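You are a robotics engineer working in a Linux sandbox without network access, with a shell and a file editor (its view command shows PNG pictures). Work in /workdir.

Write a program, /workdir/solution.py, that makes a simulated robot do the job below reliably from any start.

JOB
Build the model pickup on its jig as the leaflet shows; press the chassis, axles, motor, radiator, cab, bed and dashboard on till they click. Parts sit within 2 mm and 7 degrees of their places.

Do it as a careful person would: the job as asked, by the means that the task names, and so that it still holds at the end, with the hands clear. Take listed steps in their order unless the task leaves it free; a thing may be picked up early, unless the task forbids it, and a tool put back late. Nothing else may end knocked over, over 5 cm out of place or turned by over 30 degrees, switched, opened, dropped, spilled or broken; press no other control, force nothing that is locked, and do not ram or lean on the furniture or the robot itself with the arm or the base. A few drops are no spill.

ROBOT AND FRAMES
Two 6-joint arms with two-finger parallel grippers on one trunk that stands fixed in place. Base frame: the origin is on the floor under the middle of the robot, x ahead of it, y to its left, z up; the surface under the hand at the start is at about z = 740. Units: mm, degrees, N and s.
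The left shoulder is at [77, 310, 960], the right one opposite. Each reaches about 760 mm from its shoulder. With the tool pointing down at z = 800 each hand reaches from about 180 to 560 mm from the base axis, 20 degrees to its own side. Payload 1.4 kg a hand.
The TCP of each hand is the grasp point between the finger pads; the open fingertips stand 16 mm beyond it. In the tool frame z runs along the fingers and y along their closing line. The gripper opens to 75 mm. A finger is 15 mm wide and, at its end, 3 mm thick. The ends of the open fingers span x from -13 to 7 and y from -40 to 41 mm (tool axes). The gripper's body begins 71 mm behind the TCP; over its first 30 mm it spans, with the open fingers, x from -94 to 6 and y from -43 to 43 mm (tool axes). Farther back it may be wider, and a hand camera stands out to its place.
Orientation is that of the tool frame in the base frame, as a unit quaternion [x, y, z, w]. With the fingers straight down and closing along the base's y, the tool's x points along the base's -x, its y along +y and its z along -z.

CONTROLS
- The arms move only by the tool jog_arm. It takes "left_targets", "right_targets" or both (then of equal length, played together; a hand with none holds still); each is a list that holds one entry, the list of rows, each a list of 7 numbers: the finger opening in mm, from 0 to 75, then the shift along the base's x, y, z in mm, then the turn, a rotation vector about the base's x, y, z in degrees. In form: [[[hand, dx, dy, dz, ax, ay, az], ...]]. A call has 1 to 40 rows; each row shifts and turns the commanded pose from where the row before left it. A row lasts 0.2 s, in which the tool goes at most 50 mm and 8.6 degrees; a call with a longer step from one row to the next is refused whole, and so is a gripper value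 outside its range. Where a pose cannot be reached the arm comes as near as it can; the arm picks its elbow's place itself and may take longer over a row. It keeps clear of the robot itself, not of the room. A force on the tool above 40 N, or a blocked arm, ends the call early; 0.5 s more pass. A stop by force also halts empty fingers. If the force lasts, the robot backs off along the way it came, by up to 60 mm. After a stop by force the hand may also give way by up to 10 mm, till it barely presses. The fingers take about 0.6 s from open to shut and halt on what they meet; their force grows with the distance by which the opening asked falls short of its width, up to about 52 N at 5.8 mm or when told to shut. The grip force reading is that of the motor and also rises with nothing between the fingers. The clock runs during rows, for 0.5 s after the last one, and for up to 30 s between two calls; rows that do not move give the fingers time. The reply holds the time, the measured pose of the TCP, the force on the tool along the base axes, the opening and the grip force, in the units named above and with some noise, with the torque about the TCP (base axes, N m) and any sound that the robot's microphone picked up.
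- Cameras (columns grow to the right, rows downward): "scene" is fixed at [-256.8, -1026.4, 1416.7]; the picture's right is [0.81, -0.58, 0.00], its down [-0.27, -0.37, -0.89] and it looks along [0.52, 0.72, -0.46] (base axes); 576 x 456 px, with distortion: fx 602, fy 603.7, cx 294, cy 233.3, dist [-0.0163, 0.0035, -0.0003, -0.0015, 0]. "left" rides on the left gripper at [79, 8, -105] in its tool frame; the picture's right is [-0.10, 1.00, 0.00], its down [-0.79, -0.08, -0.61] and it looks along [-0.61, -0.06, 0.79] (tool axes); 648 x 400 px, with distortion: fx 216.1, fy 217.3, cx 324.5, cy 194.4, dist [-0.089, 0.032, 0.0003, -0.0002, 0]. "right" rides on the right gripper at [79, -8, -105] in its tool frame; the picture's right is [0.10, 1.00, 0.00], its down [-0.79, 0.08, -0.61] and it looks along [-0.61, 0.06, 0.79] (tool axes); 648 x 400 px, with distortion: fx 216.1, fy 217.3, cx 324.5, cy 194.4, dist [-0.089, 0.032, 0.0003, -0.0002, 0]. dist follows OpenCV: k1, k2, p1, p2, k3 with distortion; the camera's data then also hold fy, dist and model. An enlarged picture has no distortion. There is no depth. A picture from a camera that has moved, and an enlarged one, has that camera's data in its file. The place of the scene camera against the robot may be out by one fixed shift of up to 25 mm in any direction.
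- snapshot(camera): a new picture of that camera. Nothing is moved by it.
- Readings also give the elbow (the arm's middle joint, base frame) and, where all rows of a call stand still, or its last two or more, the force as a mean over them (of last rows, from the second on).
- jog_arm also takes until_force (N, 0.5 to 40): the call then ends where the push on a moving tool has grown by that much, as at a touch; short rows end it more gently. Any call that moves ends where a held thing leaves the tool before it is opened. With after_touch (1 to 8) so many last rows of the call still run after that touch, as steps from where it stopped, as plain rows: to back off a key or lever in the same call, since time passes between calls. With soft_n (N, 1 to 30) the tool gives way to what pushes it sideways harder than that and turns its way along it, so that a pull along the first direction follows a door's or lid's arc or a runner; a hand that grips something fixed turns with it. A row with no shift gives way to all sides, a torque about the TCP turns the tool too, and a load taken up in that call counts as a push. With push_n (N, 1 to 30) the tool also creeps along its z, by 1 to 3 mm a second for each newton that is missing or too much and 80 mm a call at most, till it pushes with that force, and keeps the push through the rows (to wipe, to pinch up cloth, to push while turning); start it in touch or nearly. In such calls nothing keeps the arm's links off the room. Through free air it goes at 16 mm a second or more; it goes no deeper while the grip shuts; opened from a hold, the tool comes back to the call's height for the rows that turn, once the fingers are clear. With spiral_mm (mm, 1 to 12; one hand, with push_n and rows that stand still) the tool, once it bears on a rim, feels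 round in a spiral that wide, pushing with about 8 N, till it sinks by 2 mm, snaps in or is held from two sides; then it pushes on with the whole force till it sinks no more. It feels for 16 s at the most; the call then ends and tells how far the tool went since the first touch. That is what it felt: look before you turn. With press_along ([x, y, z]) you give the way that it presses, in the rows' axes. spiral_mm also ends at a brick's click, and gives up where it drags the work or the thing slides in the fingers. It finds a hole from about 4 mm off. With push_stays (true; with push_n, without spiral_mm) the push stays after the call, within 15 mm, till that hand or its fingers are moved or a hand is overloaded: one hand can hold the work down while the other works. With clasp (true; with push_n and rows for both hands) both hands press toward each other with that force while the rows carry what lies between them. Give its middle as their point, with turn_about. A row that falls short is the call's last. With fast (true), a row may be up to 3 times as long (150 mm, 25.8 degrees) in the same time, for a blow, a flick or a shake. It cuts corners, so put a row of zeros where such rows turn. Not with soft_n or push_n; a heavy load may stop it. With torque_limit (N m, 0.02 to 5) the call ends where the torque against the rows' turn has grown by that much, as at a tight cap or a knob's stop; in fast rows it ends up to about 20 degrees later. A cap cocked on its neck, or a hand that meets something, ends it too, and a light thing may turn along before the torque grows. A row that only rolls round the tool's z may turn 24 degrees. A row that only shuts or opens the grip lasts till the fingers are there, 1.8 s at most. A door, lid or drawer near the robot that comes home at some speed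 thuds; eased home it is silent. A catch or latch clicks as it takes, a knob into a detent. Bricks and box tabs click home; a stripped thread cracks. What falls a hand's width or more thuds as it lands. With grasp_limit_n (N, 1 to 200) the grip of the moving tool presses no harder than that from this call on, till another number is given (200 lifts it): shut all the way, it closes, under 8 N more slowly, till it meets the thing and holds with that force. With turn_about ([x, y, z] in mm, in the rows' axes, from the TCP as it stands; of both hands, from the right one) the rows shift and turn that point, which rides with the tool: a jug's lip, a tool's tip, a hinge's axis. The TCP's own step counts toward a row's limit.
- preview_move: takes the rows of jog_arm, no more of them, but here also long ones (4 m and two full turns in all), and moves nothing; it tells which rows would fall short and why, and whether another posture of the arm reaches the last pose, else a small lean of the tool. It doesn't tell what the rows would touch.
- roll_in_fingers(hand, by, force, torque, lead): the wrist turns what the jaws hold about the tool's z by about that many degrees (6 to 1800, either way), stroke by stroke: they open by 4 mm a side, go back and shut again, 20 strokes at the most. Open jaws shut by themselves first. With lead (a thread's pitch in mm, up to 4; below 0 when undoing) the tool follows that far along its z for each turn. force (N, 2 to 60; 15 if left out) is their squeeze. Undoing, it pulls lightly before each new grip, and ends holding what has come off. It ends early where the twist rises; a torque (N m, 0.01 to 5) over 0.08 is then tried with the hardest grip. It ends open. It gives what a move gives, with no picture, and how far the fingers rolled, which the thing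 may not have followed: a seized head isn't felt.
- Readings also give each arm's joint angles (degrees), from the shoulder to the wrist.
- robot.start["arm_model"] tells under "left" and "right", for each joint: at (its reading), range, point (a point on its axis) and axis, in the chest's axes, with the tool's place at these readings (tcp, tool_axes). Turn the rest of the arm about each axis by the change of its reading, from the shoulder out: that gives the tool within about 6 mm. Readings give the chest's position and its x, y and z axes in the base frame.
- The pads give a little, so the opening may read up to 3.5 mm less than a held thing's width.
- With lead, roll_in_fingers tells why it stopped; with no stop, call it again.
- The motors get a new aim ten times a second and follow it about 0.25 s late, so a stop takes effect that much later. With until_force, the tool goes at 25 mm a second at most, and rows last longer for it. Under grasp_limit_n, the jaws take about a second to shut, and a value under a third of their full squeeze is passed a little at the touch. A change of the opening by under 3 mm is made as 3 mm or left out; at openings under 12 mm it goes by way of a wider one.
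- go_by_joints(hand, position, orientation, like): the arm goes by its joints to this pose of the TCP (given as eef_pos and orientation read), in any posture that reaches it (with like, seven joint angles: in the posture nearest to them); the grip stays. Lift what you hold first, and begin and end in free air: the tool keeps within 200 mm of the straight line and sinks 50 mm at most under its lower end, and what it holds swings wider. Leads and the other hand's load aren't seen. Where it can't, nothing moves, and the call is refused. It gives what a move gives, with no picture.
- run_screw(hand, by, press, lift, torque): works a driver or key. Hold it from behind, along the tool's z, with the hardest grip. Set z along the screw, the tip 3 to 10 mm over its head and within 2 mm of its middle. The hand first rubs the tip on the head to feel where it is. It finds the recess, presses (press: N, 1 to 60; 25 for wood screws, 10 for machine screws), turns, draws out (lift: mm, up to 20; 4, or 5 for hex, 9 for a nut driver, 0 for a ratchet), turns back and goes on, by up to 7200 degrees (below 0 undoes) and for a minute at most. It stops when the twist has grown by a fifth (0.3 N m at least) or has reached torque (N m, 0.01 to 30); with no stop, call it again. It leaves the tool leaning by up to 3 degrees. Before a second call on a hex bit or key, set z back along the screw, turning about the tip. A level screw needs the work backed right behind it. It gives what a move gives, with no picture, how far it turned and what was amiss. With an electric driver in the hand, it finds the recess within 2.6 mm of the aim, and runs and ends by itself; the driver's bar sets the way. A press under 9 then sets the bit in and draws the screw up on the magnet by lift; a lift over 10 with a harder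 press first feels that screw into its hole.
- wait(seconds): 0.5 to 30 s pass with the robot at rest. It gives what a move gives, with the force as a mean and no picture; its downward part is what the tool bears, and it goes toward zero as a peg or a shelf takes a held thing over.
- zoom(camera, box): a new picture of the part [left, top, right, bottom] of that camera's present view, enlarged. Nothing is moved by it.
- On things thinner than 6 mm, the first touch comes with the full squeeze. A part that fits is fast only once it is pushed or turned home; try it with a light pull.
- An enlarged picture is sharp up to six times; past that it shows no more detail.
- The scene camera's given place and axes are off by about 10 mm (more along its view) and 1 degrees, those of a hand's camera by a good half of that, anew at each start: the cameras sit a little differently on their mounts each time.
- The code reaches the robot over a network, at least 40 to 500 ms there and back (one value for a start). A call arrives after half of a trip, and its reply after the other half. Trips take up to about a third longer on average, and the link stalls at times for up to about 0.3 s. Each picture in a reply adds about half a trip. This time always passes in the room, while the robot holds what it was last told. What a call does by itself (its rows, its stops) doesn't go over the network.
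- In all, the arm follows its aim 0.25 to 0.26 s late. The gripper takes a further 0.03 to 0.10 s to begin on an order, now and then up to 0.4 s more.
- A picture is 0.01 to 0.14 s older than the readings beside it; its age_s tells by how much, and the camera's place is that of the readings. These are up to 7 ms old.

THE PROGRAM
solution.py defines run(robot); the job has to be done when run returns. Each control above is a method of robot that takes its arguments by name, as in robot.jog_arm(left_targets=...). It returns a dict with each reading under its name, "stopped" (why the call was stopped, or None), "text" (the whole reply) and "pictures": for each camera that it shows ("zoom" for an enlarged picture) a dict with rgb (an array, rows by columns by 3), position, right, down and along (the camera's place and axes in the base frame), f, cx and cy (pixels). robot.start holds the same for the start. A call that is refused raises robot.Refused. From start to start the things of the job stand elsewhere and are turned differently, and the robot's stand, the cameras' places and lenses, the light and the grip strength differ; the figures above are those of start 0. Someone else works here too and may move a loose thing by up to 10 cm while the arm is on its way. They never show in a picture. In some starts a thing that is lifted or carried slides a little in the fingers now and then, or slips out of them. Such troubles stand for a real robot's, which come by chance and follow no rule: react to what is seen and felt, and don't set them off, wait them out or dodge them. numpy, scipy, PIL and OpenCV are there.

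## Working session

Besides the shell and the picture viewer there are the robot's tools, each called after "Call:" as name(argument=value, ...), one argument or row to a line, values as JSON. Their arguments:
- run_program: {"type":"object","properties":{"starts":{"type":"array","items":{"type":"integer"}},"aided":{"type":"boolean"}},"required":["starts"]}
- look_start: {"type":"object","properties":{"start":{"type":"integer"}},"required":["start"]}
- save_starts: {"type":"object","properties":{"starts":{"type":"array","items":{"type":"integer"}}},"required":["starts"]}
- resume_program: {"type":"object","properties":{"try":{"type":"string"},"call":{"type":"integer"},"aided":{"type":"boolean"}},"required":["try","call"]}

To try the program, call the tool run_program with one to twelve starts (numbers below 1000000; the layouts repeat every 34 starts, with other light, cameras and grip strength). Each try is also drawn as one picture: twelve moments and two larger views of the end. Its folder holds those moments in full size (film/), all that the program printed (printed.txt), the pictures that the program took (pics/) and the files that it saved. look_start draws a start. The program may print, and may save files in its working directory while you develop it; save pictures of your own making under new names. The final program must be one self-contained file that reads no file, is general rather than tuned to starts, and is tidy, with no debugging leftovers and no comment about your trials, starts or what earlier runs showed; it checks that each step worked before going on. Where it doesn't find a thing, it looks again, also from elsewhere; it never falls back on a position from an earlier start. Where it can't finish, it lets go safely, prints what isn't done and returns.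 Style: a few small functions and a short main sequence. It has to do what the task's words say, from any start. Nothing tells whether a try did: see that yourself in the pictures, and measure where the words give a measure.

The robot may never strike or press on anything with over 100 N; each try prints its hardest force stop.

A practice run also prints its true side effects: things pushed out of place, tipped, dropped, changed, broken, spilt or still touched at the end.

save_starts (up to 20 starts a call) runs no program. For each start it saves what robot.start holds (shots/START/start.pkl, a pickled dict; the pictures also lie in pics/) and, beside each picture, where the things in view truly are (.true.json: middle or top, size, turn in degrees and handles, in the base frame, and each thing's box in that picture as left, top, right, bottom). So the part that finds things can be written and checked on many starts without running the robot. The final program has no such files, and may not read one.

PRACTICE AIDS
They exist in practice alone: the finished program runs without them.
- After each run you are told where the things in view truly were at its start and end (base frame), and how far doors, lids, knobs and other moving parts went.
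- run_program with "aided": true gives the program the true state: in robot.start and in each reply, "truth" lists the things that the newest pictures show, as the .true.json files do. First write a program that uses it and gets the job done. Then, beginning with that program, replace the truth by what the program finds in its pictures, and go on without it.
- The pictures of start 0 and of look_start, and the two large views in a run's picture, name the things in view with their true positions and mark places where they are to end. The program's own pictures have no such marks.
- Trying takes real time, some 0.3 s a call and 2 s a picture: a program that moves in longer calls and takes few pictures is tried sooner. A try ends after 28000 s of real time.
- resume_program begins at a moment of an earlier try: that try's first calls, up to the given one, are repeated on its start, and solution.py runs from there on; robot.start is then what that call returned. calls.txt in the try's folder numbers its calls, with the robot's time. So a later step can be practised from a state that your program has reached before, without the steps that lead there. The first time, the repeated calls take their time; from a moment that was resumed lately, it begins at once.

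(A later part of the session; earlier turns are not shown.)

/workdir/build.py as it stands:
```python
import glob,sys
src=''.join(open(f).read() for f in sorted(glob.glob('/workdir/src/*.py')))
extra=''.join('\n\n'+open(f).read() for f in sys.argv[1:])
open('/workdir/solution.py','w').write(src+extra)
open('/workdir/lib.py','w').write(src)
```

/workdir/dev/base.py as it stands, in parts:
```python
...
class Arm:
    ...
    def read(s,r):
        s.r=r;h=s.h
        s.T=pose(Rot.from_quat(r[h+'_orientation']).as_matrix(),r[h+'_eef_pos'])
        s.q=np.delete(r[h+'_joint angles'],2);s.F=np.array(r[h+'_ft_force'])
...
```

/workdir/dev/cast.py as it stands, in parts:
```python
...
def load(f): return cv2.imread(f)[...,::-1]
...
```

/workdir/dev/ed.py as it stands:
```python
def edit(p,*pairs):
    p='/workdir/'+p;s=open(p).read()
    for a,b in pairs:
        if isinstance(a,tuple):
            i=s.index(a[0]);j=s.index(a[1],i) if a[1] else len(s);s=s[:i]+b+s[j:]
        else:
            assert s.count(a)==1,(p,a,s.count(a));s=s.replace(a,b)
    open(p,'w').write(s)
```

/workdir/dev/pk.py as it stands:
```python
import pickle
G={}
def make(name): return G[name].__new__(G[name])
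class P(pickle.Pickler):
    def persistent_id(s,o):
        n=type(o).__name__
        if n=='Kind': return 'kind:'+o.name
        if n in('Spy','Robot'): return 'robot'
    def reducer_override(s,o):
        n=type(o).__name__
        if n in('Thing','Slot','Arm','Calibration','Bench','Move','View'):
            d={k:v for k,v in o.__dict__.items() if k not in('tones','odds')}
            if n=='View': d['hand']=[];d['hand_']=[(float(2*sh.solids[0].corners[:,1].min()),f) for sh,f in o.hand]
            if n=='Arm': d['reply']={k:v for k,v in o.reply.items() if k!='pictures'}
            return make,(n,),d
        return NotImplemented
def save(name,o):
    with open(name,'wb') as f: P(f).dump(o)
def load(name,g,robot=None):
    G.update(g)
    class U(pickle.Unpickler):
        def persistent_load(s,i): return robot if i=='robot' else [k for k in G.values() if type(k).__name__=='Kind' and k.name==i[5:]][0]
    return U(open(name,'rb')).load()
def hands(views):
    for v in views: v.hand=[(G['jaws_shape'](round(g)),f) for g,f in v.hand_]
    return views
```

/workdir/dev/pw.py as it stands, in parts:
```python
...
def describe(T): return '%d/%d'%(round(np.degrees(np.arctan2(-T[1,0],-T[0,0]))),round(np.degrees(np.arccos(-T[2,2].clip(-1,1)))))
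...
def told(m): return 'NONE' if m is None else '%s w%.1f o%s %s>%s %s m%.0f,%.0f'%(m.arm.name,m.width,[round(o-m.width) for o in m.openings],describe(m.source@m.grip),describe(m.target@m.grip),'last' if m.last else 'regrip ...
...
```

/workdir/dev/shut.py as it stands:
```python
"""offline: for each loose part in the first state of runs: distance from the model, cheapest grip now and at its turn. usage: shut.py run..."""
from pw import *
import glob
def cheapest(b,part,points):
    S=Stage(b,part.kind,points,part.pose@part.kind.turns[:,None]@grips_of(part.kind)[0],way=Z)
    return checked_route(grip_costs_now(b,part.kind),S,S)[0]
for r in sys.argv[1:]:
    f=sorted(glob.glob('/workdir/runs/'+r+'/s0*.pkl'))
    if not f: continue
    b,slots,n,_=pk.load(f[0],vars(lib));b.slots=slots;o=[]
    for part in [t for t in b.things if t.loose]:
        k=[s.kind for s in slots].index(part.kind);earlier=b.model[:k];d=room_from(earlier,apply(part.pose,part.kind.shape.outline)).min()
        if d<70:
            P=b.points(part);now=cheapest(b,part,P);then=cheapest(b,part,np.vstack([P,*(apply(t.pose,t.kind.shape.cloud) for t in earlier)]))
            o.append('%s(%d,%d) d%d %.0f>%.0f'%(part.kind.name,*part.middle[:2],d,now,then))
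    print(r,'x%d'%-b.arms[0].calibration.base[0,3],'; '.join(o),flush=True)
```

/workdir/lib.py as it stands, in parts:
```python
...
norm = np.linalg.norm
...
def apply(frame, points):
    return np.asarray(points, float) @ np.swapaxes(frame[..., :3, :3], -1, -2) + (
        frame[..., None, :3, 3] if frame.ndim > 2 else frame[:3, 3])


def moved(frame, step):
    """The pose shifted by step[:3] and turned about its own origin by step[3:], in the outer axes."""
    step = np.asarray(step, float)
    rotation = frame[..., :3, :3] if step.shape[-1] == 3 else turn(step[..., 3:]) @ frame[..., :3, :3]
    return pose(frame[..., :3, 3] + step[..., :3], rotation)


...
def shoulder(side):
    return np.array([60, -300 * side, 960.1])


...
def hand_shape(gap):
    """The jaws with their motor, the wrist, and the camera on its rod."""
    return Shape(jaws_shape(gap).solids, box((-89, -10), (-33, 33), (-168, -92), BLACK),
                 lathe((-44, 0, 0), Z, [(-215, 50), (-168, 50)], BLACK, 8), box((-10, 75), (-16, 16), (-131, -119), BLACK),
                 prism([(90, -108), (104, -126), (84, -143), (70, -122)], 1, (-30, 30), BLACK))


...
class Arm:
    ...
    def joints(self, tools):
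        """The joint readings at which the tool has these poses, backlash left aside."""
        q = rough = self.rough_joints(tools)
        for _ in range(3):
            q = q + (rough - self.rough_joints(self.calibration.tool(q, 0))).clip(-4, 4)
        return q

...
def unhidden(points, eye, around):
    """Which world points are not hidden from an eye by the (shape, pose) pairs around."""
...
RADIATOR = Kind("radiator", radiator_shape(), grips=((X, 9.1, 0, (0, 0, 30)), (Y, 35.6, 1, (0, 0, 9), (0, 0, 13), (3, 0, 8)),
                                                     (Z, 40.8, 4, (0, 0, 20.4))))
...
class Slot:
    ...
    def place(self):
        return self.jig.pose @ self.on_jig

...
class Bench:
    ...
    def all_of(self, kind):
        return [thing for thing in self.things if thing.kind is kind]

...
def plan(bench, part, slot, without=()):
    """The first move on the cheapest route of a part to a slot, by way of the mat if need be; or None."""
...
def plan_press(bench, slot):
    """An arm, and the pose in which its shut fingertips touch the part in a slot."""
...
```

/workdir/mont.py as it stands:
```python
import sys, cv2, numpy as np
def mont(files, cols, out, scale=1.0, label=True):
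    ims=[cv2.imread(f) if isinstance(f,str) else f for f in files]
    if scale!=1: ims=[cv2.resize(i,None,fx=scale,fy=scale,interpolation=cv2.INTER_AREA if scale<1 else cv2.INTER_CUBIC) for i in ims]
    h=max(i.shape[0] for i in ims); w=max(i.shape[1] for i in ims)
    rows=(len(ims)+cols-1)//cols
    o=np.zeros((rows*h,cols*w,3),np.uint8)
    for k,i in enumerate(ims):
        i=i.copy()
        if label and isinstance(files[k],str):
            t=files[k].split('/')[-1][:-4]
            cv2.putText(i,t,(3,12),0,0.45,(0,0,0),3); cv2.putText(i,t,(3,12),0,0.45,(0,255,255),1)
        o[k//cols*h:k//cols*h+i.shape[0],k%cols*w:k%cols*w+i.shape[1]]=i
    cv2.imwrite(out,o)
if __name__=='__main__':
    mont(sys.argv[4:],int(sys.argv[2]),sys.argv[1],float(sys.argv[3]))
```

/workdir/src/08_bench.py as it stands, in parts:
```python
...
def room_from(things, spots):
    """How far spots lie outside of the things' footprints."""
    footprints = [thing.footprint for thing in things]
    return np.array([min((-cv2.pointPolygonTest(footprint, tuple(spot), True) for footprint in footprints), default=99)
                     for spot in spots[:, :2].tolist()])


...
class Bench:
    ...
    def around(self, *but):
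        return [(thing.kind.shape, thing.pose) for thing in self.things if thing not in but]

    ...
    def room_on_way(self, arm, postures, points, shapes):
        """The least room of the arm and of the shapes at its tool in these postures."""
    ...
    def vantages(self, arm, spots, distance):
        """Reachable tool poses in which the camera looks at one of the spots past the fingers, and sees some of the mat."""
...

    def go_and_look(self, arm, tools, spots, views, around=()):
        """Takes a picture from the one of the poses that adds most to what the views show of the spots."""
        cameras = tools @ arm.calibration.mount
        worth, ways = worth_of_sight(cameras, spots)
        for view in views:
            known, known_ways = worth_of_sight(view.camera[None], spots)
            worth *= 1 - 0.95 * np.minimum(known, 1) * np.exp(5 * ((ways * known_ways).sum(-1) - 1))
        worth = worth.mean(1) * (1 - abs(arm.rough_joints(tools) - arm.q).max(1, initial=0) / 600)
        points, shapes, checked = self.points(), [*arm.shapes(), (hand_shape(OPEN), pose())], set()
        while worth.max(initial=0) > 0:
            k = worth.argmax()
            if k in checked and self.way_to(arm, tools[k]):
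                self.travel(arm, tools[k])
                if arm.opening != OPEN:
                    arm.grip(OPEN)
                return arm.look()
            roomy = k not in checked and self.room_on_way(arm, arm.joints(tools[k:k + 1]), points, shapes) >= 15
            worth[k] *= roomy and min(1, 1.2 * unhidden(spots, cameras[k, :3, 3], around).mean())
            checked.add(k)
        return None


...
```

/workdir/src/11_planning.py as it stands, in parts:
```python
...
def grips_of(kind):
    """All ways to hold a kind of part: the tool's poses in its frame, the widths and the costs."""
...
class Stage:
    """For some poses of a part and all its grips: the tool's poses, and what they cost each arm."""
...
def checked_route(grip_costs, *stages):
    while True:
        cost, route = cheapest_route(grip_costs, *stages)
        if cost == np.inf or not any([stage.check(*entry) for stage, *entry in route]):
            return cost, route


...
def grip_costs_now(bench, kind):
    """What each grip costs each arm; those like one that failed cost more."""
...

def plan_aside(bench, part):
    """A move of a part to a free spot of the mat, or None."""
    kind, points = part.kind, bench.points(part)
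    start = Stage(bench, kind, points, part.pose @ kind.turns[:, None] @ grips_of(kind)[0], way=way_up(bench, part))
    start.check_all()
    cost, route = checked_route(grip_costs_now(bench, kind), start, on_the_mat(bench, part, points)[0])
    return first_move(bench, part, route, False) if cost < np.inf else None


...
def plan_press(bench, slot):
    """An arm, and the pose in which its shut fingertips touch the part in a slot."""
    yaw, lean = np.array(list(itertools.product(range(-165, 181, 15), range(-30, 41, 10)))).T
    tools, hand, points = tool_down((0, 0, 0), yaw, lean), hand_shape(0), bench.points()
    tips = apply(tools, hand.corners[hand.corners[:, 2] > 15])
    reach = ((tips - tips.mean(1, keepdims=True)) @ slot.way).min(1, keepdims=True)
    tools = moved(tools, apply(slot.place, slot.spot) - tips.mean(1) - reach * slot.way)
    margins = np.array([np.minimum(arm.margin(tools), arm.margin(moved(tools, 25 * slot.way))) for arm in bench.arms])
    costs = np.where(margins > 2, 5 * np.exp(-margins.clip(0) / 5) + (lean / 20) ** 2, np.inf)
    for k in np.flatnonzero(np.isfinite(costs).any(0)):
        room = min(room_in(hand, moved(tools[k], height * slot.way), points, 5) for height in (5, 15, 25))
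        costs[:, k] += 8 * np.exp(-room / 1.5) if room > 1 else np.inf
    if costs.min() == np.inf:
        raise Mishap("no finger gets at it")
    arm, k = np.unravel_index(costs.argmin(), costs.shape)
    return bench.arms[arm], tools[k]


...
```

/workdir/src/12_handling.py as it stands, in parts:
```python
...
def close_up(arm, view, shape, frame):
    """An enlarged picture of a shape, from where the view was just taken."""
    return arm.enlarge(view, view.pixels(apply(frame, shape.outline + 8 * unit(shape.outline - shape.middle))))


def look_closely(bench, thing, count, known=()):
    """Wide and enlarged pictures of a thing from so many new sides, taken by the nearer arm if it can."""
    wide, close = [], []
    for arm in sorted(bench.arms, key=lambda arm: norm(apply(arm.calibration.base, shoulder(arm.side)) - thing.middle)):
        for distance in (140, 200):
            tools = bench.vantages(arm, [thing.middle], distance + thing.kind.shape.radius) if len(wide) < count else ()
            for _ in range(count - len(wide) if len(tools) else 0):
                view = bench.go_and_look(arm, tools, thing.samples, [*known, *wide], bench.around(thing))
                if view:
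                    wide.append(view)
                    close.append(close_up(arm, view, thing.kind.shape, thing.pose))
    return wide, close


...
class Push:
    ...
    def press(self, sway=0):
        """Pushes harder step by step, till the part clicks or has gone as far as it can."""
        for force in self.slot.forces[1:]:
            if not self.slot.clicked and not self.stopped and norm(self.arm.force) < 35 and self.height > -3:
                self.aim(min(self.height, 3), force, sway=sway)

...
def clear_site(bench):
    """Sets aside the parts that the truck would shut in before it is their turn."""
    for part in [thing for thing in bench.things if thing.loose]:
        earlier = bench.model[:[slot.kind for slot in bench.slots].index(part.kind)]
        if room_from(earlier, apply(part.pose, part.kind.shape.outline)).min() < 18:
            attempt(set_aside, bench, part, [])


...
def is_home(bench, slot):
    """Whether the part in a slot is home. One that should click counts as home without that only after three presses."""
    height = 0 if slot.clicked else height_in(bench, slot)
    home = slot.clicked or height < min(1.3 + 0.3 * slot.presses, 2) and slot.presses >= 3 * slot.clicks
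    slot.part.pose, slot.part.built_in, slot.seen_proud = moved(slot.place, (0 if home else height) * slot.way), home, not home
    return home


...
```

```bash
cd /workdir && R=$(ls -d runs/054*); grep -v "straight" $R/log.txt | cut -c1-200; python mont.py /tmp/m.png 3 0.8 $(ls $R/o/*peek*.jpg | head -9)
```

```text
ls: cannot access 'runs/054*': No such file or directory
grep: /log.txt: No such file or directory
ls: cannot access '/o/*peek*.jpg': No such file or directory
Traceback (most recent call last):
  File "/workdir/mont.py", line 16, in <module>
    mont(sys.argv[4:],int(sys.argv[2]),sys.argv[1],float(sys.argv[3]))
    ~~~~^^^^^^^^^^^^^^^^^^^^^^^^^^^^^^^^^^^^^^^^^^^^^^^^^^^^^^^^^^^^^^
  File "/workdir/mont.py", line 5, in mont
    h=max(i.shape[0] for i in ims); w=max(i.shape[1] for i in ims)
ValueError: max() iterable argument is empty
```

View /tmp/m.png

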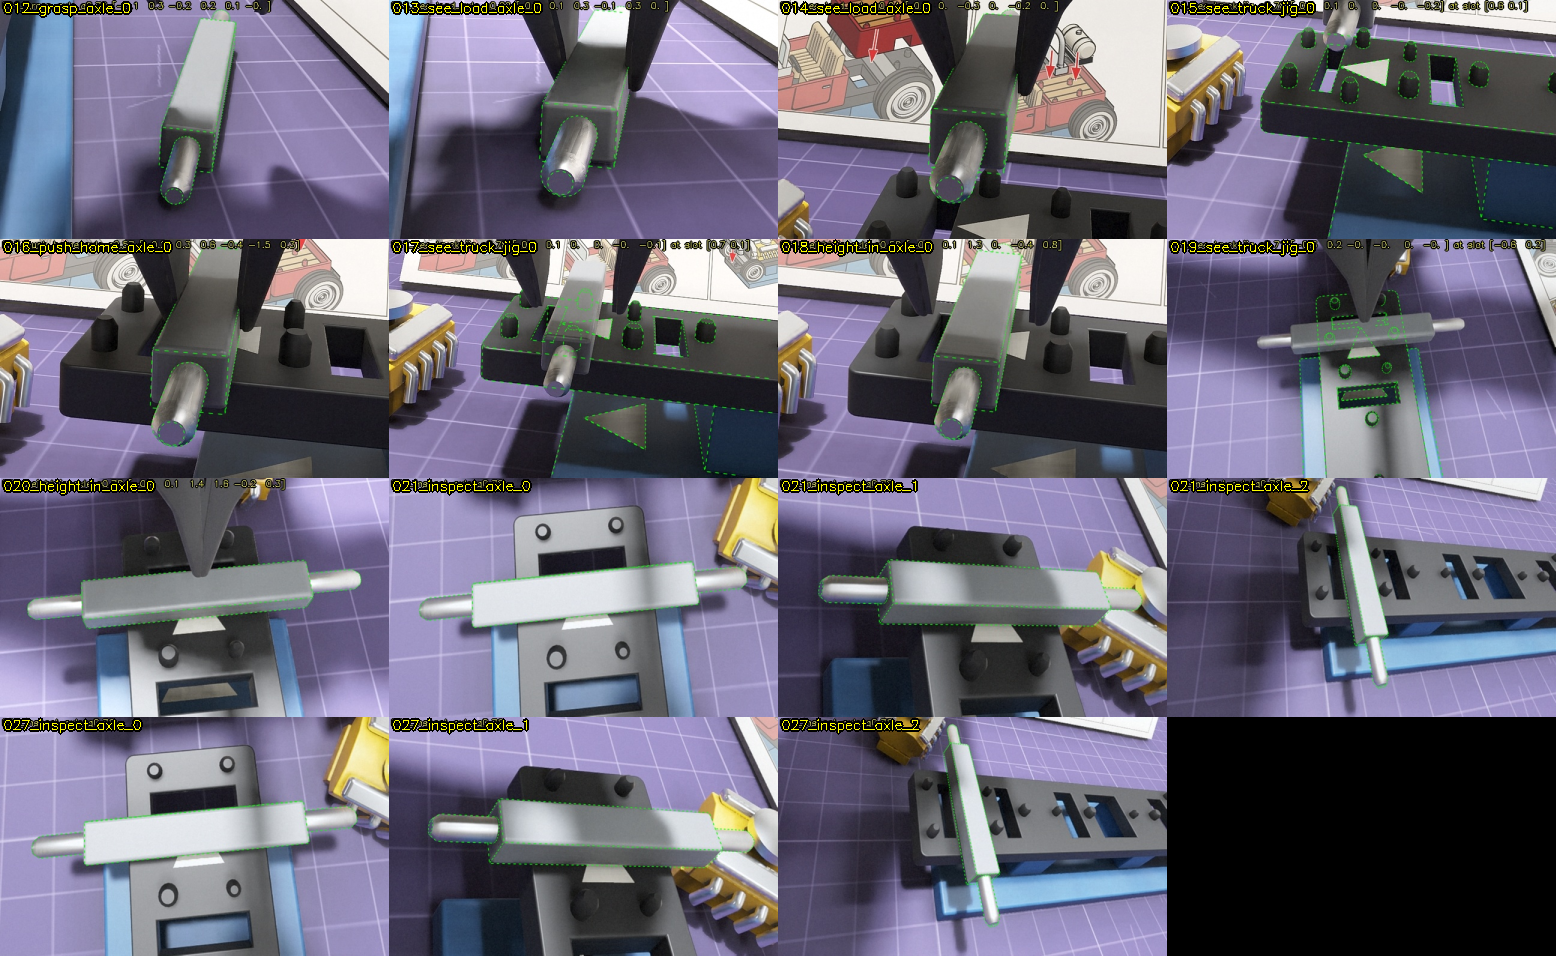

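```bash
cd /workdir && R=runs/057_start25; grep -v "straight" $R/log.txt | cut -c1-200; python mont.py /tmp/m.png 3 0.7 $(ls $R/o/*peek*.jpg | head -6)
```

```text
  PRESS axle left 90/10 [-0.  -0.2 -1. ] 1s
    creep press_home 5 [-0.3  0.3 -1.6] True
    fit 19 aim q0.78 [-0.9  0.3  1.5  2.1 -0.3  0.8] 
   peek 20 0 axle [-0.9  0.4  1.5  2.1 -0.3  0.8] q0.78 tip [ 0.9 -0.   1.7] F [-0.1 -0.1  0.3] True
    fit 21 aim q0.68 [-2.   2.1 -1.9 -4.2  0.7  0.2] UNSURE
   peek 22 10 axle [-2.1  1.7 -1.8 -4.2  0.7  0.2] q0.68 tip [-1.4  2.7 -4. ] F [-2.7  0.8  8.7] False
    fit 23 aim q0.57 [ 0.   2.4 -2.5 -4.2  0.2 -0.1] UNSURE
   peek 24 15 axle [ 0.   2.1 -2.4 -4.2  0.2 -0.1] q0.57 tip [-1.9  3.5 -5.6] F [ 0.8 -0.4 15.4] False
    fit 25 aim q0.54 [-0.   2.7 -4.1 -4.   0.  -0.3] UNSURE
   peek 26 20 axle [-0.   2.3 -4.  -4.   0.  -0.3] q0.54 tip [-3.   4.  -7.9] F [ 1.1 -0.3 20.3] False
    fit 27 aim q0.78 [-0.7  0.1  1.4  2.  -0.3 -0.1] 
   peek 28 0 axle [-0.7  0.3  1.4  2.  -0.3 -0.1] q0.78 tip [0.1 1.3 0.1] F [-0.6  0.1 -0.4] True
    push press_home 332 F0:1.2/-0(0.3,0.4) F10:-1.8/9(-1.5,2.8) F15:-2.1/16(-1.8,3.5) F20:-3.5/20(-3.1,4.1) F0:0.8/-1(-0.2,0.6) eased 0.1
clicked False
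END call 333 clock 535 real 42 cpu 3 MB 151
```

View /tmp/m.png

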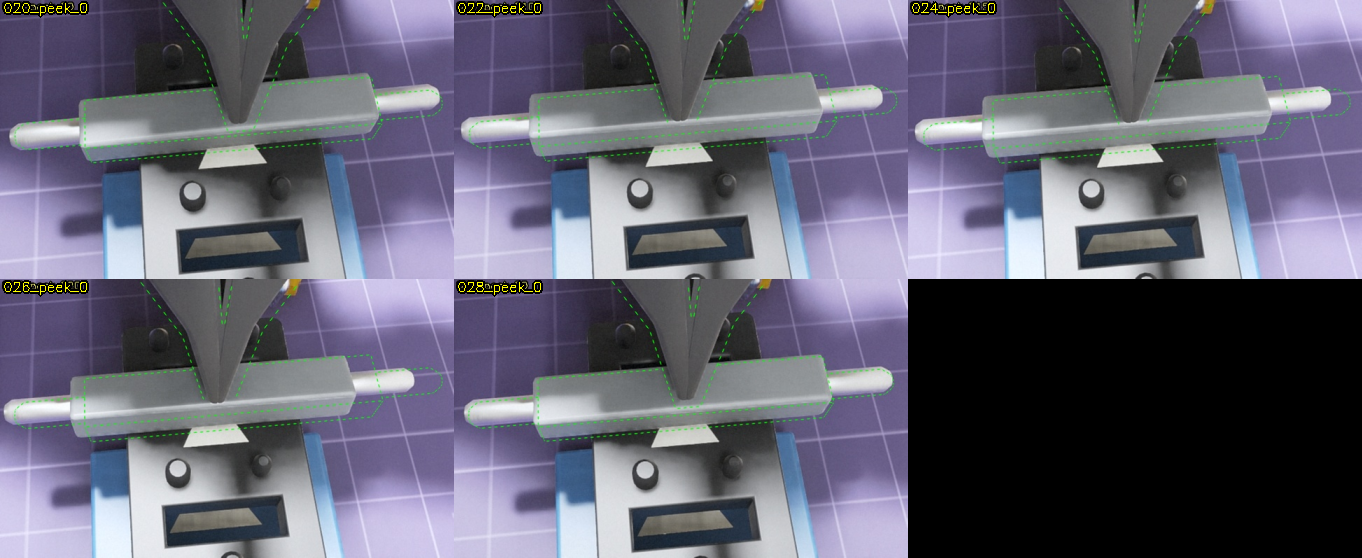

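```bash
cd /workdir && export OMP_NUM_THREADS=1 OPENBLAS_NUM_THREADS=1 && sed -n '/^def jaws_shape/,$p' src/04_parts.py | head -30; python -c "
from lib import *
h=hand_shape(0);print(np.unique(h.corners[h.corners[:,2]>10].round(1),axis=0))"
```

```text
def jaws_shape(gap):
    """The jaws in the tool's frame. A finger's sections are: z, its back in x, and its inner and outer face in y."""
    sections = [(16, -7, 0, 2.8), (-13, -32, 0, 8), (-34, -57, 1.8, 17), (-50, -93, 3, 25), (-72, -96, 3, 26)]
    fingers = [Solid([(x, side * (gap / 2 + y), z) for z, back, *ys in pair for x in (back, 6) for y in ys], BLACK)
               for side in (1, -1) for pair in zip(sections, sections[1:])]
    return Shape(fingers, box((-98, 8), (-47, 47), (-92, -62), BLACK))


@lru_cache(None)
def hand_shape(gap):
    """The jaws with their motor, the wrist, and the camera on its rod."""
    return Shape(jaws_shape(gap).solids, box((-89, -10), (-33, 33), (-168, -92), BLACK),
                 lathe((-44, 0, 0), Z, [(-215, 50), (-168, 50)], BLACK, 8), box((-10, 75), (-16, 16), (-131, -119), BLACK),
                 prism([(90, -108), (104, -126), (84, -143), (70, -122)], 1, (-30, 30), BLACK))
[[-7.  -2.8 16. ]
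 [-7.   0.  16. ]
 [-7.   2.8 16. ]
 [ 6.  -2.8 16. ]
 [ 6.   0.  16. ]
 [ 6.   2.8 16. ]]
```

```bash
cd /workdir && for s in 21 22 24; do echo == $s; grep "MISHAP\|NONE\|not home\|NUDGE\|stock\|REVIEW\|PUSH IN\|END\|!!" runs/052_start$s/log.txt | cut -c1-200; done; grep -B3 "not home bed" runs/05*/log.txt | grep "height_in\|inspect" | cut -c1-150; grep -B12 "MISHAP" runs/052_start24/log.txt | cut -c1-200
```

```text
== 21
  stock 1 take_stock 117s missing [] clutter 15450 jig q76 (215,0); rack q60 (215,300); chassis q71 (85,0); axle q78 (254,226); axle q69 (212,138); wheel q61 (284,301); wheel q63 (238,301); wheel q74 
  !! 1050 jog_arm new stopped in row 1 (right hand): the arm was blocked; the commanded pose is now the measured one
  not home bed
REVIEW call 1394
REVIEWED []
END call 1526 clock 2086 real 1254 cpu 234 MB 859
== 22
  stock 1 take_stock 138s missing [] clutter 9832 jig q76 (215,0); rack q66 (215,300); chassis q75 (85,0); axle q80 (136,-3); axle q83 (235,225); wheel q74 (283,301); wheel q80 (238,301); wheel q81 (1
  not home axle
  !! 1050 jog_arm new heard: thud | stopped in row 8 (left hand): the held thing left the tool; the commanded pose is now the measured one
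  MISHAP 1050 the seat slipped out of the fingers ['carry', 'mount', 'travel', 'through', 'play']
  !! 1418 jog_arm new stopped in row 14 (right hand): the held thing left the tool; the commanded pose is now the measured one
  MISHAP 1418 the dashboard slipped out of the fingers ['carry', 'mount', 'travel', 'through', 'play']
  stock 127 look_around 34s missing [] clutter 9832 dashboard q79 (111,53) suspects 
  not home bed
REVIEW call 2108
REVIEWED []
END call 2218 clock 2767 real 1704 cpu 322 MB 868
== 24
  stock 1 take_stock 162s missing [] clutter 9792 jig q78 (215,0); rack q59 (215,299); chassis q77 (109,-12); axle q76 (227,191); axle q69 (255,227); wheel q61 (284,301); wheel q65 (238,301); wheel q7
  MISHAP 150 the arm has no free way ['carry', 'pick', 'grasp', 'travel']
REVIEW call 1386
REVIEWED []
END call 1502 clock 2414 real 1419 cpu 302 MB 865
runs/051_start82/log.txt-    fit 132 height_in q0.79 [-0.3  0.3  1.8 -0.2  0.1 -0.1] 
runs/051_start82/log.txt-  inspect 133 bed True q0.68 [215.4 -78.7  56.1] up1.00 ASKEW [ 0.2 -0.2  0.9 -0.2 -0.2 -0.1] 3 views 8s 
runs/052_start21/log.txt-    fit 119 height_in q0.81 [-0.2  0.2  1.9 -0.   0.   0.1] 
runs/052_start21/log.txt-  inspect 120 bed True q0.66 [216.3 -78.8  56.2] up1.00 ASKEW [ 0.4 -0.5  1.1 -0.4 -0.1  0. ] 3 views 11s 
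runs/052_start22/log.txt-    fit 152 height_in q0.78 [-0.3  0.   1.9  0.2  0.1  0.1] 
runs/052_start22/log.txt-  inspect 153 bed True q0.64 [214.8 -78.8  56.7] up1.00 ASKEW [-0.4 -0.2  1.5  0.1  0.1 -0. ] 3 views 8s 
  bearings 10 views; leaflet (array([330.8,   0.5,   0.6]), array([-0.1, -0. , -0.1]), np.float64(0.87))
  stock 1 take_stock 162s missing [] clutter 9792 jig q78 (215,0); rack q59 (215,299); chassis q77 (109,-12); axle q76 (227,191); axle q69 (255,227); wheel q61 (284,301); wheel q65 (238,301); wheel q7
    likeliest 4 q0.73 (215,0,19) up1.00 | q0.73 (215,0,19) up1.00 | q0.68 (215,0,19) up1.00 | q0.68 (215,0,19) up1.00
  inspect 1 jig True q0.73 [215.3   0.4  19. ] up1.00  [-0.1  0.5 -0.2  0.2  0.  -0.1] 4 views 23s 
jig [215.3   0.4   0. ] [-0.  0. 90.]
STEP 0 chassis call 142 clock 238 real 208
  inspect 2 chassis True q0.88 [109.6 -12.6   8.3] up1.00  [ 0.   0.2  0.1 -0.1 -0.  -0.1] 2 views 7s 
  plan chassis right w11.7 o[14, 14] 171/0>0/0 last m3,21 2.5s
  MISHAP 150 the arm has no free way ['carry', 'pick', 'grasp', 'travel']
```

```bash
cd /workdir && export OMP_NUM_THREADS=1 OPENBLAS_NUM_THREADS=1 && python - <<'E'
import sys; sys.path.insert(0,'dev')
from ed import edit
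edit('src/11_planning.py',
('''    """An arm, and the pose in which its shut fingertips touch the part in a slot."""
''','''    """An arm, and the pose in which the lowest edge of its shut fingertips touches the part in a slot.
    Each further press prefers another yaw."""
'''),
('''    reach = ((tips - tips.mean(1, keepdims=True)) @ slot.way).min(1, keepdims=True)
    tools = moved(tools, apply(slot.place, slot.spot) - tips.mean(1) - reach * slot.way)
''','''    lowest = tips[..., 2:] < tips[..., 2:].min(1, keepdims=True) + 0.1
    tools = moved(tools, apply(slot.place, slot.spot) - tips.mean(1, where=lowest))
'''),
("5 * np.exp(-margins.clip(0) / 5) + (lean / 20) ** 2, np.inf)","5 * np.exp(-margins.clip(0) / 5) + (lean / 12) ** 2 + np.sin(np.radians(yaw - 60 * slot.presses + 60)) ** 2, np.inf)"),
('''def plan_aside(bench, part):''','''def cost_to_take(bench, part, others):
    """What the cheapest grip on a part costs where it lies, with some more things on the bench."""
    kind, points = part.kind, np.vstack([bench.points(part), *(apply(thing.pose, thing.kind.shape.cloud) for thing in others)])
    stage = Stage(bench, kind, points, part.pose @ kind.turns[:, None] @ grips_of(kind)[0], care=0.5)
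    return checked_route(grip_costs_now(bench, kind), stage, stage)[0]


def plan_aside(bench, part):'''))
edit('src/12_handling.py',
('''        if room_from(earlier, apply(part.pose, part.kind.shape.outline)).min() < 18:
''','''        room = room_from(earlier, apply(part.pose, part.kind.shape.outline)).min()
        if room < 18 or room < 60 and cost_to_take(bench, part, earlier) > cost_to_take(bench, part, []) + 2:
'''),
('''    """Whether the part in a slot is home. One that should click counts as home without that only after three presses."""''',
 '''    """Whether the part in a slot is home. One that should click counts as home without that only if it is seen
    to be right down after three presses."""'''),
("    home = slot.clicked or height < min(1.3 + 0.3 * slot.presses, 2) and slot.presses >= 3 * slot.clicks\n",
 "    home = slot.clicked or (height < 0.5 and slot.presses >= 3 if slot.clicks else height < min(1.3 + 0.3 * slot.presses, 2))\n"),
("and self.height > -3:","and self.height > -3 - 0.06 * self.force:"),
('''    """Wide and enlarged pictures of a thing from so many new sides, taken by the nearer arm if it can."""
    wide, close = [], []
    for arm in sorted(bench.arms, key=lambda arm: norm(apply(arm.calibration.base, shoulder(arm.side)) - thing.middle)):
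        for distance in (140, 200):
            tools = bench.vantages(arm, [thing.middle], distance + thing.kind.shape.radius) if len(wide) < count else ()
            for _ in range(count - len(wide) if len(tools) else 0):
                view = bench.go_and_look(arm, tools, thing.samples, [*known, *wide], bench.around(thing))
                if view:
                    wide.append(view)
                    close.append(close_up(arm, view, thing.kind.shape, thing.pose))
    return wide, close
''','''    """Wide and enlarged pictures of a thing from so many new sides. They are taken by the nearer arm and
    from near by, unless too little of the thing shows from there."""
    wide, close = [], []
    arms = sorted(bench.arms, key=lambda arm: norm(apply(arm.calibration.base, shoulder(arm.side)) - thing.middle))
    for least, arm, distance in itertools.product((0.35, 0), arms, (140, 200, 270)):
        tools = bench.vantages(arm, [thing.middle], distance + thing.kind.shape.radius) if len(wide) < count else ()
        for _ in range(count - len(wide) if len(tools) else 0):
            view = bench.go_and_look(arm, tools, thing.samples, [*known, *wide], bench.around(thing), least)
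            if not view:
                break
            wide.append(view)
            close.append(close_up(arm, view, thing.kind.shape, thing.pose))
    return wide, close
'''))
edit('src/08_bench.py',
('''    def go_and_look(self, arm, tools, spots, views, around=()):
        """Takes a picture from the one of the poses that adds most to what the views show of the spots."""''',
'''    def go_and_look(self, arm, tools, spots, views, around=(), least=0):
        """Takes a picture from the one of the poses that adds most to what the views show of the spots.
        The things around must leave more than the least share of them in sight."""'''),
('''            roomy = k not in checked and self.room_on_way(arm, arm.joints(tools[k:k + 1]), points, shapes) >= 15
            worth[k] *= roomy and min(1, 1.2 * unhidden(spots, cameras[k, :3, 3], around).mean())
''','''            share = k not in checked and unhidden(spots, cameras[k, :3, 3], around).mean()
            worth[k] *= share > least and self.room_on_way(arm, arm.joints(tools[k:k + 1]), points, shapes) >= 15 and min(1, 1.2 * share)
'''))
E
python build.py && cat > dev/vant.py <<'E'
"""offline: best unhidden share of each thing in a state, for both arms and the distances"""
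from pw import *
b,slots,n,_=pk.load('/workdir/runs/'+sys.argv[1],vars(lib));b.slots=slots
for t in b.things:
    if len(sys.argv)>2 and t.kind.name not in sys.argv[2:] or not t.kind.grips: continue
    o=[];t0=time.time()
    for a in sorted(b.arms, key=lambda arm: norm(apply(arm.calibration.base, shoulder(arm.side)) - t.middle)):
        for d in(140,200,270):
            T=b.vantages(a,[t.middle],d+t.kind.shape.radius);T=T[::len(T)//40+1]
            s=np.array([unhidden(t.samples,(x@a.calibration.mount)[:3,3],b.around(t)).mean() for x in T]);o.append('%d:%.2f/%.2f'%(len(T),s.max(initial=0),np.mean(s>.35) if len(s) else 0))
    print(t.kind.name,t.middle,*o,'%.1fs'%(time.time()-t0))
E
cd dev && python vant.py 052_start23/s0724.pkl radiator wheel; python vant.py 051_start70/review.pkl
```

```text
wheel [173.5  98.6  47.4] 31:0.97/1.00 33:0.97/1.00 32:0.97/1.00 36:0.97/1.00 29:0.97/1.00 31:0.97/1.00 0.2s
wheel [257.5  98.1  47.4] 30:0.97/1.00 35:1.00/1.00 39:1.00/1.00 21:0.94/1.00 27:0.94/1.00 32:0.94/1.00 0.2s
wheel [256.4 -87.9  47.5] 29:0.97/1.00 33:0.97/1.00 32:0.94/1.00 0:0.00/0.00 4:0.84/1.00 15:0.90/1.00 0.1s
wheel [172.4 -87.4  47.4] 36:0.97/1.00 36:0.97/1.00 32:0.97/1.00 7:0.97/1.00 27:0.97/1.00 39:0.97/1.00 0.2s
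radiator [291.1  24.1   6.9] 6:0.90/0.50 33:1.00/0.67 27:1.00/0.78 0:0.00/0.00 26:1.00/0.50 21:1.00/0.62 0.1s
chassis [215.3   0.1  40.3] 30:0.23/0.00 29:0.23/0.00 39:0.23/0.00 29:0.26/0.00 27:0.23/0.00 38:0.26/0.00 0.4s
axle [214.7  98.1  47.1] 33:0.81/0.76 36:0.81/0.83 32:0.74/0.81 24:0.55/0.33 29:0.52/0.31 33:0.52/0.39 0.3s
axle [215.7 -87.9  47.2] 31:0.29/0.00 33:0.19/0.00 30:0.32/0.00 28:0.23/0.00 34:0.29/0.00 37:0.32/0.00 0.3s
wheel [257.7 -87.7  47.6] 32:0.97/0.59 27:0.97/0.67 29:0.97/0.66 28:0.97/0.43 24:0.97/0.46 28:0.94/0.39 0.3s
wheel [172.7  97.9  47.5] 31:0.97/1.00 31:0.97/1.00 39:0.97/1.00 26:0.97/0.92 34:0.97/0.97 37:0.97/1.00 0.2s
wheel [173.7 -88.1  47.5] 38:0.97/1.00 30:0.97/1.00 36:0.97/1.00 29:0.97/0.93 37:0.97/0.97 27:0.97/1.00 0.2s
wheel [256.7  98.3  47.6] 34:0.94/1.00 28:0.84/0.93 29:0.87/0.97 18:1.00/0.61 39:1.00/0.77 24:0.97/0.83 0.2s
motor [215.   47.1  61.2] 28:1.00/1.00 31:1.00/0.97 29:1.00/1.00 30:1.00/0.77 37:1.00/0.78 36:1.00/0.86 0.5s
radiator [214.8  81.3  62.6] 31:1.00/1.00 34:1.00/1.00 32:1.00/1.00 26:1.00/0.92 30:1.00/0.93 33:1.00/0.94 0.3s
cab [215.3 -12.9  59.3] 27:0.74/0.96 29:0.77/0.97 27:0.74/0.96 38:0.81/0.84 28:0.81/0.86 39:0.81/0.92 0.4s
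seat [228.9 -28.7  68.9] 36:0.84/0.97 28:0.81/0.93 27:0.81/0.89 30:0.84/0.70 35:0.84/0.80 37:0.84/0.81 0.3s
seat [201.9 -28.9  68.9] 28:0.84/1.00 31:0.84/1.00 30:0.81/1.00 36:0.84/0.83 28:0.74/0.93 27:0.71/0.89 0.3s
dashboard [215.2   6.3  78.7] 39:0.58/0.97 28:0.58/1.00 27:0.58/1.00 36:0.61/1.00 39:0.61/1.00 38:0.61/1.00 0.3s
windshield [215.2  11.1  95.8] 37:1.00/1.00 28:1.00/1.00 40:1.00/1.00 35:1.00/1.00 37:1.00/1.00 37:1.00/1.00 0.3s
tank [215.7 -89.9  73.6] 32:1.00/1.00 33:1.00/1.00 30:1.00/1.00 26:1.00/1.00 32:1.00/1.00 31:1.00/1.00 0.3s
roll bar [215.6 -60.9  81.5] 30:1.00/1.00 31:1.00/1.00 29:1.00/1.00 31:1.00/1.00 34:0.94/0.97 35:0.94/1.00 0.3s
bumper [214.6 118.7  50.4] 34:1.00/0.97 35:1.00/0.97 33:1.00/1.00 36:1.00/0.75 26:1.00/0.77 29:1.00/0.86 0.3s
bed [215.7 -78.9  55.3] 32:0.70/0.94 33:0.70/0.94 29:0.67/0.90 29:0.57/0.55 34:0.63/0.44 36:0.73/0.50 0.4s
bumper [ 215.9 -118.4   50.5] 32:1.00/0.97 35:1.00/0.94 32:1.00/0.97 22:1.00/0.55 28:1.00/0.50 30:1.00/0.57 0.2s
```

```bash
cd /workdir && export OMP_NUM_THREADS=1 OPENBLAS_NUM_THREADS=1 && python - <<'E'
import re
s=open('dev/shut.py').read()
s=s.replace("P=b.points(part);now=cheapest(b,part,P);then=cheapest(b,part,np.vstack([P,*(apply(t.pose,t.kind.shape.cloud) for t in earlier)]))","now=cost_to_take(b,part,[]);then=cost_to_take(b,part,earlier)").replace("            o.append(","            if then>now+.3 or now>8: o.append(")
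open('dev/shut.py','w').write(s)
E
cd dev && python shut.py 052_start2{3,5} 044_start{41,42,37,39} 045_start{45,47}; python - <<'E'
from pw import *
b,slots,n,_=pk.load('/workdir/runs/052_start23/s0193.pkl',vars(lib));b.slots=slots
print(told(plan_aside(b,b.all_of(RADIATOR)[0])))
b,slots,n,_=pk.load('/workdir/runs/052_start25/s0277.pkl',vars(lib));b.slots=slots
for k in range(1,5):
    slots[1].presses=k;a,T=plan_press(b,slots[1]);print(a.name,describe(T),T[:3,3]-slots[1].place[:3,3])
print(told(plan(b,slots[1].part,slots[1])))
E
```

```text
052_start23 x315 radiator(291,24) d28 9>inf
052_start25 x315 
044_start41 x321 seat(156,41) d21 2>2
044_start42 x273 seat(298,-43) d26 3>7
044_start37 x273 axle(284,99) d41 6>6; dashboard(281,-138) d22 3>4
044_start39 x279 motor(271,200) d56 8>8
045_start45 x223 cab(138,-164) d23 1>1
045_start47 x269 seat(301,-53) d23 3>22
right w40.8 o[14, 14] -15/40>29/31 regrip [ 175.6 -196.2] m27,67
left 90/10 [-0.  -4.1 26.8]
left 90/10 [-0.  -4.1 26.8]
left 90/10 [-0.  -4.1 26.8]
left 90/10 [-0.  -4.1 26.8]
left w11.8 o[5, 5] 0/20>0/20 last m22,22
```

```bash
cd /workdir && echo '{"state":"052_start25/s0277.pkl","last":1}' > dev/arg.json && python build.py dev/h.py && python -m py_compile solution.py
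```

```text
(no output)
```

Call:
resume_program(
  try="052_start25",
  call=277,
)

```text
start 25: the program ran to its end; ended at 491 s after 16 calls; force stops 0; side effects: none; picture: runs/058_start25/film.png
truly, at the start (base frame, mm): chrome truck bumper middle [327.0, 245.0, 751.0], turned -17.0 degrees; whitewall wheel middle [484.0, 261.0, 773.0], turned -90.0 degrees; whitewall wheel middle [530.0, 261.0, 773.0], turned -90.0 degrees; chrome truck bumper middle [396.0, 230.0, 754.0], turned -90.0 degrees; whitewall wheel middle [576.0, 261.0, 773.0], turned -90.0 degrees; whitewall wheel middle [622.0, 261.0, 773.0], turned -90.0 degrees; tan bucket seat middle [613.0, -170.0, 763.0], turned 62.0 degrees; tan bucket seat middle [436.0, -290.0, 763.0], turned 136.0 degrees; chrome windshield middle [358.0, -133.0, 761.0], turned 141.0 degrees; chrome roll bar middle [382.0, -344.0, 769.0], turned -124.0 degrees; white fuel tank middle [523.0, -399.0, 760.0], turned -113.0 degrees; black chassis middle [423.0, -40.0, 754.0], turned -90.0 degrees; gray axle middle [623.0, -61.0, 751.0], turned -19.0 degrees; gray axle middle [623.0, 192.0, 751.0], turned -88.0 degrees; yellow truck motor middle [572.0, 130.0, 765.0], turned 171.0 degrees; chrome radiator shell middle [358.0, 167.0, 753.0], turned -56.0 degrees
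truly, at the end (base frame, mm): chrome truck bumper middle [327.0, 245.0, 751.0], turned -17.0 degrees; whitewall wheel middle [484.0, 261.0, 773.0], turned -90.0 degrees; whitewall wheel middle [530.0, 261.0, 773.0], turned -90.0 degrees; chrome truck bumper middle [396.0, 230.0, 754.0], turned -90.0 degrees; whitewall wheel middle [576.0, 261.0, 773.0], turned -90.0 degrees; whitewall wheel middle [622.0, 261.0, 773.0], turned -90.0 degrees; tan bucket seat middle [501.0, -328.0, 763.0], turned 32.0 degrees; tan bucket seat middle [436.0, -290.0, 763.0], turned 136.0 degrees; chrome windshield middle [358.0, -133.0, 761.0], turned 141.0 degrees; chrome roll bar middle [382.0, -344.0, 769.0], turned -124.0 degrees; white fuel tank middle [523.0, -399.0, 760.0], turned -113.0 degrees; black chassis middle [553.0, -40.0, 786.0], turned -90.0 degrees; gray axle middle [553.0, 58.0, 793.0], turned -89.0 degrees; gray axle middle [623.0, 192.0, 751.0], turned -88.0 degrees; yellow truck motor middle [572.0, 130.0, 765.0], turned 171.0 degrees; chrome radiator shell middle [358.0, 167.0, 753.0], turned -56.0 degrees
dev stop
```

```bash
cd /workdir && R=runs/$(ls runs | tail -1); echo $R; grep -v "straight" $R/log.txt | cut -c1-200
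```

```text
runs/058_start25
STEP 1 axle call 277 clock 0 real 0
  PRESS axle left 90/10 [-0.  -0.2 -1. ] 1s
    creep press_home 1 [-0.9 -0.4  0.6] True
    push press_home 292 F0:0.4/0(-2.2,-0.2) F10:-0.6/10(-3.0,1.4) F15:-1.7/14*(-4.3,1.8) F0:3.1/0*(-2.1,-0.7) eased 3.1
END call 293 clock 491 real 12 cpu 2 MB 128
```

```bash
cd /workdir && echo '{"bad":6}' > dev/arg.json
tar czf backup/$(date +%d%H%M).tgz src dev/*.py
```

```text
(no output)
```

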